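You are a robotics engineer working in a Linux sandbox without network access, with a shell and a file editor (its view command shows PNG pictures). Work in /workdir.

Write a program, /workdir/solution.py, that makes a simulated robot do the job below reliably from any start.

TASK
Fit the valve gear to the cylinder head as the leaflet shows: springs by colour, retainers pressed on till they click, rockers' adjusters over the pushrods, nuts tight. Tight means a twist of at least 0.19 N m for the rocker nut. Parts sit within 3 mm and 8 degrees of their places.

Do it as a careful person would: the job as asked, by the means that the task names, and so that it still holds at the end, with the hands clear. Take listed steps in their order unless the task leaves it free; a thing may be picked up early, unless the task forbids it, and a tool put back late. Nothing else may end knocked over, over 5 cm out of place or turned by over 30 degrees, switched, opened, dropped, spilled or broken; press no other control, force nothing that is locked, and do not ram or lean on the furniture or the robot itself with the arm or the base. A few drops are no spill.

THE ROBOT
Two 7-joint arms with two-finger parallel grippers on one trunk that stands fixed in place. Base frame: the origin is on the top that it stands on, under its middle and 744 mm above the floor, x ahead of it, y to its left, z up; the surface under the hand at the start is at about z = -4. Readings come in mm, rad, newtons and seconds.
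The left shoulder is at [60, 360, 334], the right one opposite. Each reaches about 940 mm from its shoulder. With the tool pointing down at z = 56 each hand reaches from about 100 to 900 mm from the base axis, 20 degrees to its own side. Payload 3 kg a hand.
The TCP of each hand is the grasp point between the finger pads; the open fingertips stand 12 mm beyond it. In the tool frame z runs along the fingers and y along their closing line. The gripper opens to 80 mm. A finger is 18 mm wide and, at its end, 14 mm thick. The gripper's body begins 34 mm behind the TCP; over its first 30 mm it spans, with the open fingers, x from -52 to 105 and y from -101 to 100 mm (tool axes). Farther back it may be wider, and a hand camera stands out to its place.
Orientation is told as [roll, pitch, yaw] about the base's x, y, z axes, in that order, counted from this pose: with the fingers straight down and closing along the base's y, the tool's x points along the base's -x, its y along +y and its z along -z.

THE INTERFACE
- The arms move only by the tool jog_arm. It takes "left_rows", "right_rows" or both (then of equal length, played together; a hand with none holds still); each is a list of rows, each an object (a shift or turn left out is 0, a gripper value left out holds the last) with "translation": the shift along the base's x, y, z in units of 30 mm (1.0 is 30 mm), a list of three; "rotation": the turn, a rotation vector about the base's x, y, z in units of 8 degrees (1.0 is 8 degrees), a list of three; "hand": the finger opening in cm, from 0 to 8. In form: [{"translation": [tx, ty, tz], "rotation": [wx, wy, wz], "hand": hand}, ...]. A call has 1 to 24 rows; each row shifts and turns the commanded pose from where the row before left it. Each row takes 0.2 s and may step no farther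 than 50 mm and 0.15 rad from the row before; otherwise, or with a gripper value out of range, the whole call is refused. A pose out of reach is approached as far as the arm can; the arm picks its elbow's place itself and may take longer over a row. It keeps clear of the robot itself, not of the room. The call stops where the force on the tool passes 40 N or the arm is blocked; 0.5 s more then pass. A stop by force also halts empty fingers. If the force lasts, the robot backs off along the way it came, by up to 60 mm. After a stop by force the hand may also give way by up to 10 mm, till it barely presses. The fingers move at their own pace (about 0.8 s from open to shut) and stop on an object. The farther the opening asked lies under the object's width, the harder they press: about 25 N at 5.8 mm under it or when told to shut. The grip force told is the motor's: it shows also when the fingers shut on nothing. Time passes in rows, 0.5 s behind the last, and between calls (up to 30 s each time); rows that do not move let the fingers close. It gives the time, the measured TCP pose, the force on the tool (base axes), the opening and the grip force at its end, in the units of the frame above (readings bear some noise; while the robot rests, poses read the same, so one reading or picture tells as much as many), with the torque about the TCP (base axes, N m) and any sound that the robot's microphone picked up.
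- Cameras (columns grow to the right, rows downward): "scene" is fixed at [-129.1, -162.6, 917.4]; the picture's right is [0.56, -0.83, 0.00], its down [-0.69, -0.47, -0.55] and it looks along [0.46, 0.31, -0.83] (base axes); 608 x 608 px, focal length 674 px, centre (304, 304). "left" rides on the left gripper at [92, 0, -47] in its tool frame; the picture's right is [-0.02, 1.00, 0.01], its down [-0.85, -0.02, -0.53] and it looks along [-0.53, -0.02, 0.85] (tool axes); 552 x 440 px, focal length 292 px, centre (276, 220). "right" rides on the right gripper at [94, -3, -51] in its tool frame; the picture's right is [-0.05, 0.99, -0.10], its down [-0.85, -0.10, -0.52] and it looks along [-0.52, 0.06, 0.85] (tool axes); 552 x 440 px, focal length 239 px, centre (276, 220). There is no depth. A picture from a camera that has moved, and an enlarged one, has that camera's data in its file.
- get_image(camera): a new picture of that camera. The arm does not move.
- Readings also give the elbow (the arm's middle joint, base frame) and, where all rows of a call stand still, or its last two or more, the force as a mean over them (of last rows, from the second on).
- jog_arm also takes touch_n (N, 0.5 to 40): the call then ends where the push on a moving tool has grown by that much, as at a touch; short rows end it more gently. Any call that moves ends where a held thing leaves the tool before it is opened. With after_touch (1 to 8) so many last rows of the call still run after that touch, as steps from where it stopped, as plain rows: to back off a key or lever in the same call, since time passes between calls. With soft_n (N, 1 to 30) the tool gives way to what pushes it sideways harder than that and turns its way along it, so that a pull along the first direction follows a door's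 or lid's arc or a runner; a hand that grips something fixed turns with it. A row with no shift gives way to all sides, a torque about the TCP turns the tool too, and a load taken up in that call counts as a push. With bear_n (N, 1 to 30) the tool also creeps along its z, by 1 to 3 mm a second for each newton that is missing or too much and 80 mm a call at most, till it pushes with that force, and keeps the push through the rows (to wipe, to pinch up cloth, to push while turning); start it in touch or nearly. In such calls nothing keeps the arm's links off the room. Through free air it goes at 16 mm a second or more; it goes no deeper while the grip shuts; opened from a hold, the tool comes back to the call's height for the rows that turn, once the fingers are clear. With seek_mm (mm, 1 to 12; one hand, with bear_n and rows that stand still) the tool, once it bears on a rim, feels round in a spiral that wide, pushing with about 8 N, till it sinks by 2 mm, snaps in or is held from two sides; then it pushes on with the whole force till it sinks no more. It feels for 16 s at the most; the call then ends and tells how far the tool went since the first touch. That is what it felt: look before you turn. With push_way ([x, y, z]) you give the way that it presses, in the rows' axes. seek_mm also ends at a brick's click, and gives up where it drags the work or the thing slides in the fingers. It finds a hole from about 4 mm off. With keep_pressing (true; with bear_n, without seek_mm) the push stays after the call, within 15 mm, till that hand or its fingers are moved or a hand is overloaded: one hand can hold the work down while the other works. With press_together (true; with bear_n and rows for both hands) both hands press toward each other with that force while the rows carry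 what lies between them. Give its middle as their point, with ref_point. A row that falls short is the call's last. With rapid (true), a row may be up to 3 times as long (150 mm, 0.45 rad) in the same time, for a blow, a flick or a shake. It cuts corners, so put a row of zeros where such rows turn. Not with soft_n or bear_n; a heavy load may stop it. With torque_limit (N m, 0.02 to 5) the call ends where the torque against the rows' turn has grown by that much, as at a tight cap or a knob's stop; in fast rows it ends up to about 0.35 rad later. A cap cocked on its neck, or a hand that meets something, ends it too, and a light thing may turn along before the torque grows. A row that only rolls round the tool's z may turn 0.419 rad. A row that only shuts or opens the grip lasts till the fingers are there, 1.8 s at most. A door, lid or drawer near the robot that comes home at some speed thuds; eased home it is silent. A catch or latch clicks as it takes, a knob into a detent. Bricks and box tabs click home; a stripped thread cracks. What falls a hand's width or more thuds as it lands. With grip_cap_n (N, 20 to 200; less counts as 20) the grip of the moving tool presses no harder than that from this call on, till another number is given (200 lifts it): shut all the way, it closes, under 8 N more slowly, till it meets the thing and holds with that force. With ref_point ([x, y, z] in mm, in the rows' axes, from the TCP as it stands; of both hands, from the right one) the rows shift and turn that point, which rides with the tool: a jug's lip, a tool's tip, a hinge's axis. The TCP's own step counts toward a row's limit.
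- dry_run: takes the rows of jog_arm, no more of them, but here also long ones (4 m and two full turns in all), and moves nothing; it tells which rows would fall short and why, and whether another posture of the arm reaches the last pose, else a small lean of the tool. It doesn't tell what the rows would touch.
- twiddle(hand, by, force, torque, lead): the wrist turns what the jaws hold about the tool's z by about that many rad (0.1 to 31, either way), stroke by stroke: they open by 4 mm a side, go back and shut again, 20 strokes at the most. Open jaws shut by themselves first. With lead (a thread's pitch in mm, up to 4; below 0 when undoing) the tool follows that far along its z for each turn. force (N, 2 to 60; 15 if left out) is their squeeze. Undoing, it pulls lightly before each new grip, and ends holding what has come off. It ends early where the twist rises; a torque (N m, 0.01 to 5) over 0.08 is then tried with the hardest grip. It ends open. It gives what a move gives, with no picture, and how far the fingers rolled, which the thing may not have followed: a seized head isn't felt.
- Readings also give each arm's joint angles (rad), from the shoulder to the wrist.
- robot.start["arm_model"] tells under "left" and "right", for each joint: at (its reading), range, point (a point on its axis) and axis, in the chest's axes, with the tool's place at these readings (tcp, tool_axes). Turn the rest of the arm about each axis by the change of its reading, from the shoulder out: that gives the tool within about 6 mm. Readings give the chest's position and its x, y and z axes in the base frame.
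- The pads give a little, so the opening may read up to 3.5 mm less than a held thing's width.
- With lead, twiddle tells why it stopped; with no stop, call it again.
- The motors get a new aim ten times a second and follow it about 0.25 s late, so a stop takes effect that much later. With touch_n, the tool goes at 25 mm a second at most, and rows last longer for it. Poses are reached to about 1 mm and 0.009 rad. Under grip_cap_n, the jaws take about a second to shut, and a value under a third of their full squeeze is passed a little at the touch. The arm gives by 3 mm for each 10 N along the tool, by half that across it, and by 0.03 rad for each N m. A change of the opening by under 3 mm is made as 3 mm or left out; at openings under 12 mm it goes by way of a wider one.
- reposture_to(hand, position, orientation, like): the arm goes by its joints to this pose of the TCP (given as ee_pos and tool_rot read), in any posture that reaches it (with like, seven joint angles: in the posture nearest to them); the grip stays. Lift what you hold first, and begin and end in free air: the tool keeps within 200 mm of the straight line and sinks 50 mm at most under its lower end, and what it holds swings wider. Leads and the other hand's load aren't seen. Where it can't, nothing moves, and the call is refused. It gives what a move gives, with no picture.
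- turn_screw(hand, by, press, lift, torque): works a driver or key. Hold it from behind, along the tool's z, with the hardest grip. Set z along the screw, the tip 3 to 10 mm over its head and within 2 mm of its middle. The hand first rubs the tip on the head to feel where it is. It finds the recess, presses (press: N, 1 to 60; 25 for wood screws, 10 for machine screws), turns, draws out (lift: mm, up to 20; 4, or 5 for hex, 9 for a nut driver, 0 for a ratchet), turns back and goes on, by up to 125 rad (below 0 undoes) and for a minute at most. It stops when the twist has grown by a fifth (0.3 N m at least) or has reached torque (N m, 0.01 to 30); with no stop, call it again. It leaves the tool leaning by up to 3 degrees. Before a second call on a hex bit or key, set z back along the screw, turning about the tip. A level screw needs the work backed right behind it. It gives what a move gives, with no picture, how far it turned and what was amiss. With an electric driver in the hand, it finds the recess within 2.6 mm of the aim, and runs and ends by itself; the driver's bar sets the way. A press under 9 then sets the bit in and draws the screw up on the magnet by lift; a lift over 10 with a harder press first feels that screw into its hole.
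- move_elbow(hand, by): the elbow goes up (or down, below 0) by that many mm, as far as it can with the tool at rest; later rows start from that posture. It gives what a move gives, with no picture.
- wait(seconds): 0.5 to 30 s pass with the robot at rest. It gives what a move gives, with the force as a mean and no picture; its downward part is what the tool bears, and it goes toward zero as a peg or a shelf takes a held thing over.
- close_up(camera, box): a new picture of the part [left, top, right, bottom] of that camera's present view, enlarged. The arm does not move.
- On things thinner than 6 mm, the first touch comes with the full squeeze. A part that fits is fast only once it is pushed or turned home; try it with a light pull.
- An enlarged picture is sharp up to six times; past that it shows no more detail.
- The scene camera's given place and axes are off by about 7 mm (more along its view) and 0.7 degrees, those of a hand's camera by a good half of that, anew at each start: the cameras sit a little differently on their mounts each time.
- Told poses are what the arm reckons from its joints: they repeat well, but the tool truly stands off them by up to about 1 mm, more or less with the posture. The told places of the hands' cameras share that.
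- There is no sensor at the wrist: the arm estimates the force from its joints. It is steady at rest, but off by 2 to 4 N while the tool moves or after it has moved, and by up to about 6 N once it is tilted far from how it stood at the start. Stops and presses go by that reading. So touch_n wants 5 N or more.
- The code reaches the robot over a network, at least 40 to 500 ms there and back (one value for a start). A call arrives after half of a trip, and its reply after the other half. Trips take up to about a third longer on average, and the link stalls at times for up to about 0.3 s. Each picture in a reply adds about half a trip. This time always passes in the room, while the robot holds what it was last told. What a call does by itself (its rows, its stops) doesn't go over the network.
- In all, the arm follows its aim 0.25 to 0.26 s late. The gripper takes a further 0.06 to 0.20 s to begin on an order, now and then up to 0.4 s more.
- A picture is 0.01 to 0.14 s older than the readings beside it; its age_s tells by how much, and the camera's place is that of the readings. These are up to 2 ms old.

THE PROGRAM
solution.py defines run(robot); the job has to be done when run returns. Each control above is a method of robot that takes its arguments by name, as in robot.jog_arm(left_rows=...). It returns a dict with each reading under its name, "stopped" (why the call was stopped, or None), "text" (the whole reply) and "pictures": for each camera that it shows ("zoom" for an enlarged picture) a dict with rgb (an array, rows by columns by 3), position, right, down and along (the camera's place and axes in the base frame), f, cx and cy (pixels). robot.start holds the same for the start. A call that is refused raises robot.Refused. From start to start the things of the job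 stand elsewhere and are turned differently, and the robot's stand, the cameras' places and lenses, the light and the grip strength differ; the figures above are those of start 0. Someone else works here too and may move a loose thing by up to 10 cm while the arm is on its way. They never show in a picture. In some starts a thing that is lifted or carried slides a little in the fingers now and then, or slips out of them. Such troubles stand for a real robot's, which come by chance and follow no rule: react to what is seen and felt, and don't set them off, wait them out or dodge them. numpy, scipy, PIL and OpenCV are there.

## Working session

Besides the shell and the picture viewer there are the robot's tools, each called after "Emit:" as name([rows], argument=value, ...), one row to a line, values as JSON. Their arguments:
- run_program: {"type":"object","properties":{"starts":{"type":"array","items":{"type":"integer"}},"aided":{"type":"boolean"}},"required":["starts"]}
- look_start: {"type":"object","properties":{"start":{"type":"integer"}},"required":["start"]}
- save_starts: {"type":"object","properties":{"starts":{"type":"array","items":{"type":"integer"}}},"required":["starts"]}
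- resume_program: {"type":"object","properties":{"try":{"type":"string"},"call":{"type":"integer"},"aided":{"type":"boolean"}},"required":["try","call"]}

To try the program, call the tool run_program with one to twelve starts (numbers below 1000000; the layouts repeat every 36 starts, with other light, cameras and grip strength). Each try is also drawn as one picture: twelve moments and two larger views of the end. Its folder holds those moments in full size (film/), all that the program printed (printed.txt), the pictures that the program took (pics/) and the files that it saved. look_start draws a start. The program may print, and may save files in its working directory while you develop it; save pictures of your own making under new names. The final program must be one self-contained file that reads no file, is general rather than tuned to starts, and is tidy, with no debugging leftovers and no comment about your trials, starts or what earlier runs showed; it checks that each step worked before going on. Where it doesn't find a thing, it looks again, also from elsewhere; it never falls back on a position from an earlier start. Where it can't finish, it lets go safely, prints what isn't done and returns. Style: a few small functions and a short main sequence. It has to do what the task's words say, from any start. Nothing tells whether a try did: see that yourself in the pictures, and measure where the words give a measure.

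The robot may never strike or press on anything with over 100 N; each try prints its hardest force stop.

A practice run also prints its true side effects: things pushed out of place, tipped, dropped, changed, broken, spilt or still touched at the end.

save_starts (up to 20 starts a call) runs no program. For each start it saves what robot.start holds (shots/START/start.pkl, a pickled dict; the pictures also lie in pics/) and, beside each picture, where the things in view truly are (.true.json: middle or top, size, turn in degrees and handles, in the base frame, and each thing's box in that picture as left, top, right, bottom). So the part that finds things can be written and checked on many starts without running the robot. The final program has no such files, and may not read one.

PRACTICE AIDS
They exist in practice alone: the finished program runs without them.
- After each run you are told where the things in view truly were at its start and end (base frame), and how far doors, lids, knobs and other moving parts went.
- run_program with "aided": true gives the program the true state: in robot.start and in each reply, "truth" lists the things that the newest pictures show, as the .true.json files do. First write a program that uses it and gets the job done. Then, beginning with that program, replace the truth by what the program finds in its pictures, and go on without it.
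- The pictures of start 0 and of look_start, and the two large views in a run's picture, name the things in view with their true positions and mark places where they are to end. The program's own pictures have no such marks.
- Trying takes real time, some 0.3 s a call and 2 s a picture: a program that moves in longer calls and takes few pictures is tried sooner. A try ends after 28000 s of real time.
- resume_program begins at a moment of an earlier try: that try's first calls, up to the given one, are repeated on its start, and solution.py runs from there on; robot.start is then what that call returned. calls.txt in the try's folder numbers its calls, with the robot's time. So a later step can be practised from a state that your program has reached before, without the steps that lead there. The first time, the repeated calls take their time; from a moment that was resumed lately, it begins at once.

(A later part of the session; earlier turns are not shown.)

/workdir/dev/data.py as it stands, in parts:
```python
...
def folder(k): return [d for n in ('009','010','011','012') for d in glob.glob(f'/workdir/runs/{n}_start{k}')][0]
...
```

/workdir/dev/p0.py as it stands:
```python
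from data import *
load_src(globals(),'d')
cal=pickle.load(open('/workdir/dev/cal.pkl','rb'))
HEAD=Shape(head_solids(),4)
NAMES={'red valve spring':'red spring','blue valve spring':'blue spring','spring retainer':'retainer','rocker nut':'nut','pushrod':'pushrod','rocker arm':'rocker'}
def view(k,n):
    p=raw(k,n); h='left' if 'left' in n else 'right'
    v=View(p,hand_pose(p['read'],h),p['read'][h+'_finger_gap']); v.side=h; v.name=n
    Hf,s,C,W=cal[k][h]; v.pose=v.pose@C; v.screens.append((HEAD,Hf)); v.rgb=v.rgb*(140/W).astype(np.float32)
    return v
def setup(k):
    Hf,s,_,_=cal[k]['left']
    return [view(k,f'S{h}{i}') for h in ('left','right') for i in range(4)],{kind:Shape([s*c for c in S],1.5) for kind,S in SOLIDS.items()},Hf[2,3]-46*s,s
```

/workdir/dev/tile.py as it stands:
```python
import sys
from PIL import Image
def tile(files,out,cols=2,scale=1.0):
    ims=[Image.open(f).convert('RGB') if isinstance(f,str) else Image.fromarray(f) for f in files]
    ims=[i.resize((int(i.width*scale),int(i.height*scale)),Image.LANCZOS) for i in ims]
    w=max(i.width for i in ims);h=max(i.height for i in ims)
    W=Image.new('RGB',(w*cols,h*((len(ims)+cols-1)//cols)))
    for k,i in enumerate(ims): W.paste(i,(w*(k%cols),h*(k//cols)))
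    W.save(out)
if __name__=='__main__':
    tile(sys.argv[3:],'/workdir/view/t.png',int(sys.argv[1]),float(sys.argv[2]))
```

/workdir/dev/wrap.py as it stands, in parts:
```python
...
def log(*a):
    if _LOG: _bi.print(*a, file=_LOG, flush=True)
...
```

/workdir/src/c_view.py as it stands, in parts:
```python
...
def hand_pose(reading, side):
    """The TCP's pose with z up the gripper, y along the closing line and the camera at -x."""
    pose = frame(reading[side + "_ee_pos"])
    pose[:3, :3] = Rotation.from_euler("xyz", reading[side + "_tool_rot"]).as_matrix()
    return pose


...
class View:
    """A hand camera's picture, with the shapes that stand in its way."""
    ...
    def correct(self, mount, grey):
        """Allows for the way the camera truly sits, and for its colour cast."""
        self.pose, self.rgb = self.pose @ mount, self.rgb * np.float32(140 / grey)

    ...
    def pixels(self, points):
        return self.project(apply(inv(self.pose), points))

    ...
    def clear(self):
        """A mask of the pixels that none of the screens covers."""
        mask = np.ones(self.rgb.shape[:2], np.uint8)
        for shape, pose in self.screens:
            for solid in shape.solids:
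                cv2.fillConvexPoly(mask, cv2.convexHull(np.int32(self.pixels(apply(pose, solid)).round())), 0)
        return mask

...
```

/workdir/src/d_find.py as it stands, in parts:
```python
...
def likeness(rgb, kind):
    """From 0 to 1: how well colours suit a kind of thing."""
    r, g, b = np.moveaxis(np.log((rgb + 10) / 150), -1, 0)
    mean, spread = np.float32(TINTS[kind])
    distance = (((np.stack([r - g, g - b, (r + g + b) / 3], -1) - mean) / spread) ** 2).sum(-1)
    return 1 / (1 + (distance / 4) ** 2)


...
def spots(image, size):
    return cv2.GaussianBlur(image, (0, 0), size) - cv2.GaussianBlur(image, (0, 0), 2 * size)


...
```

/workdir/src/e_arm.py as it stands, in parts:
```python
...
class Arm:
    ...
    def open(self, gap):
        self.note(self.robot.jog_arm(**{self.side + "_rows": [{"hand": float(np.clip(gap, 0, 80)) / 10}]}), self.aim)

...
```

Emit:
run_program(starts=[2,5,7], aided=true)

```text
start 2: the program ran to its end; ended at 81 s after 67 calls; force stops 0; side effects: none; picture: runs/015_start2/film.png
truly, at the start (base frame, mm): cylinder head middle [287.0, 134.0, 70.0], turned -91.0 degrees; red valve spring middle [310.0, 309.0, 28.0], turned 1.0 degrees; pushrod middle [404.0, 359.0, 50.0], turned 33.0 degrees; rocker arm middle [152.0, -37.0, 9.0], turned 11.0 degrees; blue valve spring middle [313.0, 508.0, 28.0], turned -68.0 degrees; pushrod middle [391.0, 408.0, 50.0], turned -177.0 degrees; rocker arm middle [352.0, -102.0, 22.0], turned -75.0 degrees; blue valve spring middle [311.0, 362.0, 28.0], turned 151.0 degrees; pushrod middle [377.0, 457.0, 50.0], turned 176.0 degrees; rocker arm middle [382.0, -48.0, 22.0], turned -66.0 degrees; red valve spring middle [306.0, 433.0, 28.0], turned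 -59.0 degrees; pushrod middle [364.0, 507.0, 50.0], turned 13.0 degrees; rocker arm middle [198.0, -244.0, 22.0], turned 66.0 degrees; spring retainer middle [193.0, 529.0, 15.0], turned 88.0 degrees; rocker nut middle [290.0, -69.0, 20.0], turned -40.0 degrees; spring retainer middle [180.0, 446.0, 15.0], turned 55.0 degrees
truly, at the end (base frame, mm): cylinder head middle [287.0, 134.0, 70.0], turned -91.0 degrees; red valve spring middle [310.0, 309.0, 28.0], turned 1.0 degrees; pushrod middle [404.0, 359.0, 50.0], turned 33.0 degrees; rocker arm middle [152.0, -37.0, 9.0], turned 11.0 degrees; blue valve spring middle [313.0, 508.0, 28.0], turned -68.0 degrees; pushrod middle [391.0, 408.0, 50.0], turned -177.0 degrees; rocker arm middle [352.0, -102.0, 22.0], turned -75.0 degrees; blue valve spring middle [311.0, 362.0, 28.0], turned 151.0 degrees; rocker arm middle [382.0, -48.0, 22.0], turned -66.0 degrees; red valve spring middle [306.0, 433.0, 28.0], turned -59.0 degrees; rocker arm middle [198.0, -244.0, 22.0], turned 66.0 degrees; rocker nut middle [290.0, -69.0, 20.0], turned -40.0 degrees; rocker nut middle [210.0, -93.0, 20.0], turned -42.0 degrees; spring retainer middle [211.0, 392.0, 15.0], turned -3.0 degrees; rocker nut middle [205.0, -160.0, 20.0], turned -34.0 degrees; rocker nut middle [285.0, -269.0, 11.0], turned 0.0 degrees

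start 5: the program ran to its end; ended at 86 s after 67 calls; force stops 0; side effects: none; picture: runs/015_start5/film.png
truly, at the start (base frame, mm): cylinder head middle [341.0, 120.0, 71.0], turned -102.0 degrees; red valve spring middle [437.0, 381.0, 27.0], turned -4.0 degrees; pushrod middle [483.0, 261.0, 51.0], turned -35.0 degrees; rocker arm middle [165.0, -100.0, 11.0], turned 121.0 degrees; blue valve spring middle [434.0, 281.0, 27.0], turned -123.0 degrees; pushrod middle [493.0, 314.0, 51.0], turned -165.0 degrees; rocker arm middle [449.0, -9.0, 21.0], turned 170.0 degrees; blue valve spring middle [390.0, 367.0, 27.0], turned 65.0 degrees; pushrod middle [502.0, 367.0, 51.0], turned -135.0 degrees; rocker arm middle [226.0, -283.0, 10.0], turned 67.0 degrees; red valve spring middle [458.0, 447.0, 27.0], turned 35.0 degrees; pushrod middle [511.0, 420.0, 51.0], turned -18.0 degrees; rocker arm middle [347.0, -275.0, 21.0], turned 23.0 degrees; spring retainer middle [361.0, 485.0, 14.0], turned -86.0 degrees; rocker nut middle [218.0, -73.0, 19.0], turned -115.0 degrees; spring retainer middle [378.0, 414.0, 14.0], turned -88.0 degrees
truly, at the end (base frame, mm): cylinder head middle [341.0, 120.0, 71.0], turned -102.0 degrees; red valve spring middle [437.0, 381.0, 27.0], turned -4.0 degrees; pushrod middle [483.0, 261.0, 51.0], turned -35.0 degrees; rocker arm middle [165.0, -100.0, 11.0], turned 121.0 degrees; blue valve spring middle [434.0, 281.0, 27.0], turned -123.0 degrees; pushrod middle [493.0, 314.0, 51.0], turned -165.0 degrees; rocker arm middle [449.0, -9.0, 21.0], turned 170.0 degrees; blue valve spring middle [390.0, 367.0, 27.0], turned 65.0 degrees; pushrod middle [502.0, 367.0, 51.0], turned -135.0 degrees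; rocker arm middle [226.0, -283.0, 10.0], turned 67.0 degrees; red valve spring middle [458.0, 447.0, 27.0], turned 35.0 degrees; pushrod middle [511.0, 420.0, 51.0], turned -18.0 degrees; rocker arm middle [347.0, -275.0, 21.0], turned 23.0 degrees; spring retainer middle [361.0, 485.0, 14.0], turned -86.0 degrees; rocker nut middle [218.0, -73.0, 19.0], turned -115.0 degrees; spring retainer middle [378.0, 414.0, 14.0], turned -88.0 degrees

start 7: the program ran to its end; ended at 86 s after 67 calls; force stops 0; side effects: none; picture: runs/015_start7/film.png
truly, at the start (base frame, mm): cylinder head middle [327.0, 217.0, 63.0], turned -94.0 degrees; red valve spring middle [344.0, 359.0, 25.0], turned 169.0 degrees; pushrod middle [425.0, 404.0, 45.0], turned -17.0 degrees; rocker arm middle [470.0, 157.0, 20.0], turned 0.0 degrees; blue valve spring middle [345.0, 547.0, 25.0], turned 157.0 degrees; pushrod middle [431.0, 450.0, 45.0], turned -4.0 degrees; rocker arm middle [200.0, 67.0, 8.0], turned -1.0 degrees; blue valve spring middle [325.0, 463.0, 25.0], turned -153.0 degrees; pushrod middle [438.0, 496.0, 45.0], turned 86.0 degrees; rocker arm middle [213.0, -86.0, 12.0], turned 23.0 degrees; red valve spring middle [385.0, 463.0, 25.0], turned -176.0 degrees; pushrod middle [445.0, 542.0, 45.0], turned 155.0 degrees; rocker arm middle [377.0, -101.0, 20.0], turned -88.0 degrees; spring retainer middle [150.0, 524.0, 1.0], turned 78.0 degrees; rocker nut middle [312.0, 56.0, 18.0], turned 148.0 degrees; spring retainer middle [285.0, 479.0, 13.0], turned -128.0 degrees
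truly, at the end (base frame, mm): cylinder head middle [327.0, 217.0, 63.0], turned -94.0 degrees; red valve spring middle [344.0, 359.0, 25.0], turned 169.0 degrees; pushrod middle [425.0, 404.0, 45.0], turned -17.0 degrees; rocker arm middle [470.0, 157.0, 20.0], turned 0.0 degrees; blue valve spring middle [345.0, 547.0, 25.0], turned 157.0 degrees; pushrod middle [431.0, 450.0, 45.0], turned -4.0 degrees; rocker arm middle [200.0, 67.0, 8.0], turned -1.0 degrees; blue valve spring middle [325.0, 463.0, 25.0], turned -153.0 degrees; pushrod middle [438.0, 496.0, 45.0], turned 86.0 degrees; red valve spring middle [385.0, 463.0, 25.0], turned -176.0 degrees; pushrod middle [445.0, 542.0, 45.0], turned 155.0 degrees; spring retainer middle [150.0, 524.0, 1.0], turned 78.0 degrees; rocker nut middle [312.0, 56.0, 18.0], turned 148.0 degrees; spring retainer middle [285.0, 479.0, 13.0], turned -128.0 degrees; rocker nut middle [327.0, 15.0, 18.0], turned 127.0 degrees; spring retainer middle [221.0, 396.0, 13.0], turned -145.0 degrees
```

```bash
cd /workdir; cut -c1-200 runs/015_start2/log.txt | grep -v get_image | sed -n '1,12p;26,60p'; ls runs/015_start2/pics | head -8
```

```text
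  #1 jog l t=0.8  [449.8, 471.7, 374.7] [-0.002, -0.001, 0.002] F[0.5, 0.4, 0.6] Tz-0.06 g80.0/0.1
  #2 jog r t=2.5  [449.7, -34.5, 376.1] [0.0, -0.002, 0.0] F[2.6, -0.2, 0.3] Tz0.05 g80.0/0.0
  #3 jog r t=6.5  [349.4, -619.6, 299.6] [0.002, 0.003, -0.3] F[0.3, -0.1, 2.5] Tz0.0 g80.0/0.0
  #4 jog l t=7.8  [449.8, 471.7, 374.8] [-0.002, -0.001, 0.002] F[0.5, 0.3, 1.5] Tz0.06 g0.0/20.2
  #5 jog l t=9.4  [333.8, 530.4, 260.4] [-0.002, 0.552, -0.003] F[0.4, 0.5, 0.6] Tz0.0 g0.0/20.4
  #7 jog l t=10.9  [456.0, 529.5, 260.3] [0.0, 0.553, -0.002] F[-0.4, -0.6, 0.4] Tz-0.26 g0.0/20.0
  #9 jog l t=12.7  [454.6, 380.1, 260.1] [0.007, 0.55, 0.009] F[0.7, 0.4, 0.6] Tz-0.01 g0.0/20.3
  #11 jog l t=14.2  [334.6, 380.5, 260.7] [-0.005, 0.546, -0.005] F[0.2, -0.2, 0.9] Tz-0.09 g0.0/20.8
  #13 jog l t=16.1  [335.0, 230.0, 259.8] [0.001, 0.551, -0.002] F[-0.6, 0.2, 1.2] Tz-0.2 g0.0/20.9
  #15 jog l t=17.7  [454.6, 230.4, 260.1] [0.001, 0.553, 0.0] F[-0.3, -0.7, 0.9] Tz-0.1 g0.0/19.9
  #17 jog l t=19.5  [454.8, 79.7, 259.8] [-0.002, 0.548, -0.002] F[-0.3, 0.4, 0.9] Tz-0.11 g0.0/19.9
  #19 jog l t=21.0  [334.4, 80.6, 260.1] [0.003, 0.541, 0.004] F[0.1, -0.3, 1.4] Tz-0.13 g0.0/20.5
  #41 jog r t=47.3  [287.3, 133.8, 189.5] [-0.003, -0.002, -0.319] F[0.5, -0.4, 1.1] Tz-0.03 g79.4/0.1
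  #43 dry_run r every row is in reach
True
  #44 jog r t=50.5  [287.0, 134.1, 189.9] [0.002, 0.0, 1.178] F[-0.1, 0.1, 1.7] Tz0.07 g79.4/0.0
  #46 dry_run r every row is in reach
True
  #47 jog r t=53.8  [287.0, 134.0, 190.0] [0.002, 0.004, 2.676] F[0.0, -1.5, 1.6] Tz0.02 g79.4/0.0
  #49 dry_run r every row is in reach
True
  #50 jog r t=57.0  [287.4, 134.0, 189.8] [0.0, 0.002, -2.107] F[-1.7, 0.2, 2.1] Tz-0.01 g79.4/0.1
  #52 jog r t=62.5  [368.1, -394.1, 266.8] [0.0, 0.0, 1.099] F[2.5, 0.7, 1.5] Tz-0.06 g79.4/0.1
  #53 jog r t=65.3  [349.3, -620.3, 299.9] [0.0, 0.002, -0.307] F[0.9, 1.4, 1.3] Tz0.02 g79.4/0.1
  #54 jog l t=66.9  [350.4, 619.9, 299.4] [-0.002, 0.0, 0.302] F[-0.5, 1.0, 0.7] Tz-0.09 g79.7/0.1
  #55 dry_run l every row is in reach
True
  #56 jog l t=70.6  [293.6, 127.7, 189.4] [0.001, -0.005, 0.683] F[0.1, -0.9, 0.3] Tz0.06 g79.7/0.0
  #58 dry_run l every row is in reach
True
  #59 jog l t=73.8  [293.6, 127.3, 189.6] [0.002, 0.002, -0.827] F[0.1, 0.0, 1.9] Tz-0.03 g79.7/0.1
  #61 dry_run l every row is in reach
True
  #62 jog l t=77.0  [293.6, 126.9, 189.9] [0.0, 0.004, -2.32] F[-0.1, -0.2, -0.3] Tz-0.01 g79.7/0.2
  #64 dry_run l every row is in reach
True
  #65 jog l t=80.2  [294.0, 127.2, 189.5] [-0.003, 0.002, 2.461] F[-0.7, 0.6, 0.5] Tz-0.01 g79.7/0.0
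  #67 dry_run l left hand would fall short: row 3, 4, 5, 6 (row 3: joint 2, 4 at its end (1 is at the shoulder); short by 44.0 mm and 0.593 rad; no clear posture reac
False
cpu 0.7958584
000_left.json
000_left.png
000_right.json
000_right.png
000_scene.json
000_scene.png
007_left.json
007_left.png
```

```bash
cd /workdir && ls runs/015_start2/pics | grep png | tr '\n' ' '; cat >> dev/data.py <<'EOF'
def records(folder):
    import cv2
    out=[]; f=open(f'/workdir/runs/{folder}/replies.pkl','rb')
    while True:
        try: out.append(pickle.load(f))
        except Exception: break
    files=sorted(glob.glob(f'/workdir/runs/{folder}/pics/*.png'),key=lambda n:int(n.split('/')[-1].split('_')[0]))
    files=[n for n in files if int(n.split('/')[-1].split('_')[0])>0]
    for r,n in zip([r for r in out if r[1] in('get_image','close_up')],files): r[3]['file']=n
    return out
def with_rgb(o):
    import cv2
    o=dict(o)
    if 'file' in o: o['pictures']={c:dict(p,rgb=cv2.imread(o['file'])[...,::-1].copy()) for c,p in o['pictures'].items()}
    return o
EOF
cat > dev/s1.py <<'EOF'
from p0 import *
def run_views(folder):
    k=int(folder.split('start')[1])%36; V=[]; last={}
    for n,name,kw,o in records(folder):
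        if name=='jog_arm': last=o
        if name=='get_image':
            h=kw['camera']; v=View(with_rgb(o)['pictures'][h],hand_pose(last,h),last[h+'_finger_gap']); Hf,s,C,W=cal[k][h]; v.correct(C,W); v.side=h; V.append(v)
    return V
def relief(views,ground):
    X,Y=np.meshgrid(np.arange(60,720,4.),np.arange(-760,760,4.),indexing='ij')
    levels=ground+np.arange(0,260,7.); cost=[]
    maps=[]
    for v in views:
        tone=np.log(cv2.GaussianBlur(v.rgb,(0,0),2)+10)
        tone=np.dstack([tone-tone.mean(2,keepdims=True),spots(np.log(v.rgb.mean(2)+10),3)*3,cv2.erode(v.clear(),np.ones((15,15)))]).astype(np.float32)[...,1:]
        maps.append(np.ascontiguousarray(tone))
    for z in levels:
        P=np.dstack([X,Y,z+0*X]); n=0;s1=0;s2=0
        for v,m in zip(views,maps):
            px=v.pixels(P).astype(np.float32); c=cv2.remap(m,px[...,0],px[...,1],cv2.INTER_LINEAR); w=(c[...,3:]>.99).astype(np.float32)
            n=n+w; s1=s1+w*c[...,:3]; s2=s2+w*c[...,:3]**2
        var=((s2-s1**2/np.maximum(n,1)).sum(2)+.004)/np.maximum(n[...,0]-1,.05)
        cost.append(cv2.GaussianBlur(np.log(var),(0,0),2.5))
    cost=np.array(cost); return levels[cost.argmin(0)],cost.min(0),cost
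if __name__=='__main__':
  ims=[]
  for k in (2,5,7):
    V=run_views(f'015_start{k}'); Hf,s,_,_=cal[k]['left']; t0=time.time()
    Z,c,_=relief(V[:16],Hf[2,3]-46*s-11.5); print(time.time()-t0,np.percentile(c,[5,50,95]))
    ims+=[cv2.applyColorMap(np.clip(Z+10,0,255).astype(np.uint8),cv2.COLORMAP_TURBO)[::-1,::-1,::-1].copy(),np.dstack([np.clip((c+8)*50,0,255).astype(np.uint8)]*3)[::-1,::-1].copy()]
    ims+=[cv2.resize(np.clip(V[i].rgb,0,255).astype(np.uint8),(207,165))[::-1,::-1].copy() for i in (5,)]
  tile(ims,'view/t.png',3,1.5)
EOF
python3 dev/s1.py
```

```text
000_left.png 000_right.png 000_scene.png 007_left.png 009_left.png 012_left.png 014_left.png 016_left.png 019_left.png 021_left.png 023_left.png 028_right.png 031_right.png 033_right.png 035_right.png 038_right.png 040_right.png 042_right.png 045_right.png 049_right.png 053_right.png 056_right.png 060_right.png 068_left.png 071_left.png 075_left.png 078_left.png 2.129103183746338 [-6.95 -5.38 -2.55]
2.0175421237945557 [-7.3  -5.38 -2.8 ]
1.9280338287353516 [-7.18 -5.51 -2.72]
```

View /workdir/view/t.png

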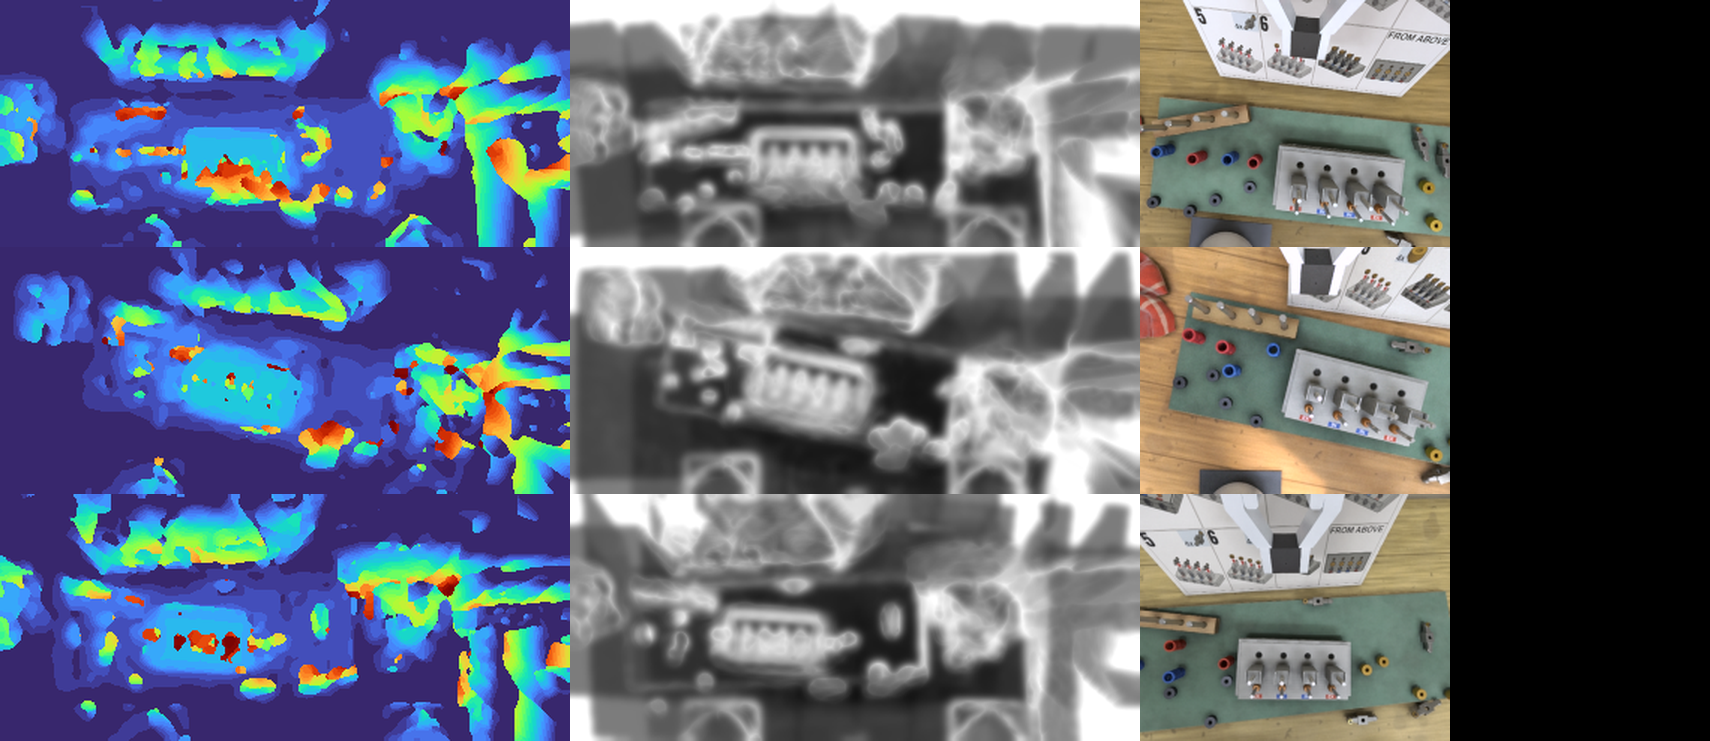

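```bash
cd /workdir && python3 - <<'EOF'
s=open('/workdir/src/b_parts.py').read()
s=s.replace('''    "mat":''','''    "paper": ((0.0, 0.02, 0.3), (0.06, 0.09, 0.3)),
    "red cloth": ((0.65, 0.12, -0.3), (0.16, 0.1, 0.7)),
    "blue cloth": ((-0.24, -0.33, -0.6), (0.09, 0.11, 0.7)),
    "mat":''')
open('/workdir/src/b_parts.py','w').write(s)
EOF
cat > dev/s2.py <<'EOF'
from s1 import *
def bulky_mask(view):
    mask=np.zeros(view.rgb.shape[:2],np.uint8)
    for kind in ("paper","red cloth","blue cloth"):
        patch=cv2.morphologyEx(np.uint8(likeness(view.rgb,kind)>.4)*view.clear(),cv2.MORPH_CLOSE,np.ones((7,7)))
        for line in cv2.findContours(patch,cv2.RETR_EXTERNAL,cv2.CHAIN_APPROX_SIMPLE)[0]:
            if cv2.contourArea(line)>1500: cv2.fillPoly(mask,[cv2.convexHull(line) if kind=='paper' else line],1)
    return mask
def bulk(views,table):
    grid=np.stack(np.meshgrid(np.arange(200,720,10.),np.arange(-760,760,10.),table+np.arange(10,290,10.),indexing='ij'),-1)
    pro,con=np.zeros((2,*grid.shape[:3]))
    for v in views:
        px=np.float32(v.pixels(grid)).reshape(len(grid),-1,2)
        m=bulky_mask(v); c=cv2.erode(v.clear(),np.ones((21,21)),borderValue=0)
        pro+=cv2.remap(m*c,px,None,cv2.INTER_NEAREST).reshape(pro.shape); con+=cv2.remap((1-m)*c,px,None,cv2.INTER_NEAREST).reshape(pro.shape)
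    full=np.logical_and.accumulate(con<=.15*pro,axis=2)
    foot=cv2.morphologyEx(np.uint8(full[...,0]&(pro[...,0]>0)),cv2.MORPH_OPEN,np.ones((4,4)))
    depth=10*np.cumsum(foot,0)*foot
    return grid,full&(grid[...,2]-table<1.9*depth[...,None])
if __name__=='__main__':
  ims=[]
  for k in (2,5,7):
    V=run_views(f'015_start{k}'); Hf,s,_,_=cal[k]['left']; t0=time.time()
    for v in V: v.screens.append((HEAD,Hf))
    g,f=bulk(V,Hf[2,3]-46*s-11.5); print(time.time()-t0)
    Z=f.sum(2)*10
    ims+=[cv2.resize(cv2.applyColorMap(np.clip(Z*.9,0,255).astype(np.uint8),cv2.COLORMAP_TURBO)[::-1,::-1,::-1],None,fx=3,fy=3,interpolation=0)]
    ims+=[np.hstack([cv2.resize(np.clip(V[i].rgb*(.5+.5*bulky_mask(V[i]))[...,None],0,255).astype(np.uint8),(228,182))[::-1,::-1] for i in j]) for j in ((1,5),(9,10))]
  tile(ims,'view/t.png',3,1.2)
EOF
python3 dev/s2.py
```

```text
0.8112602233886719
0.7030303478240967
0.7139747142791748
```

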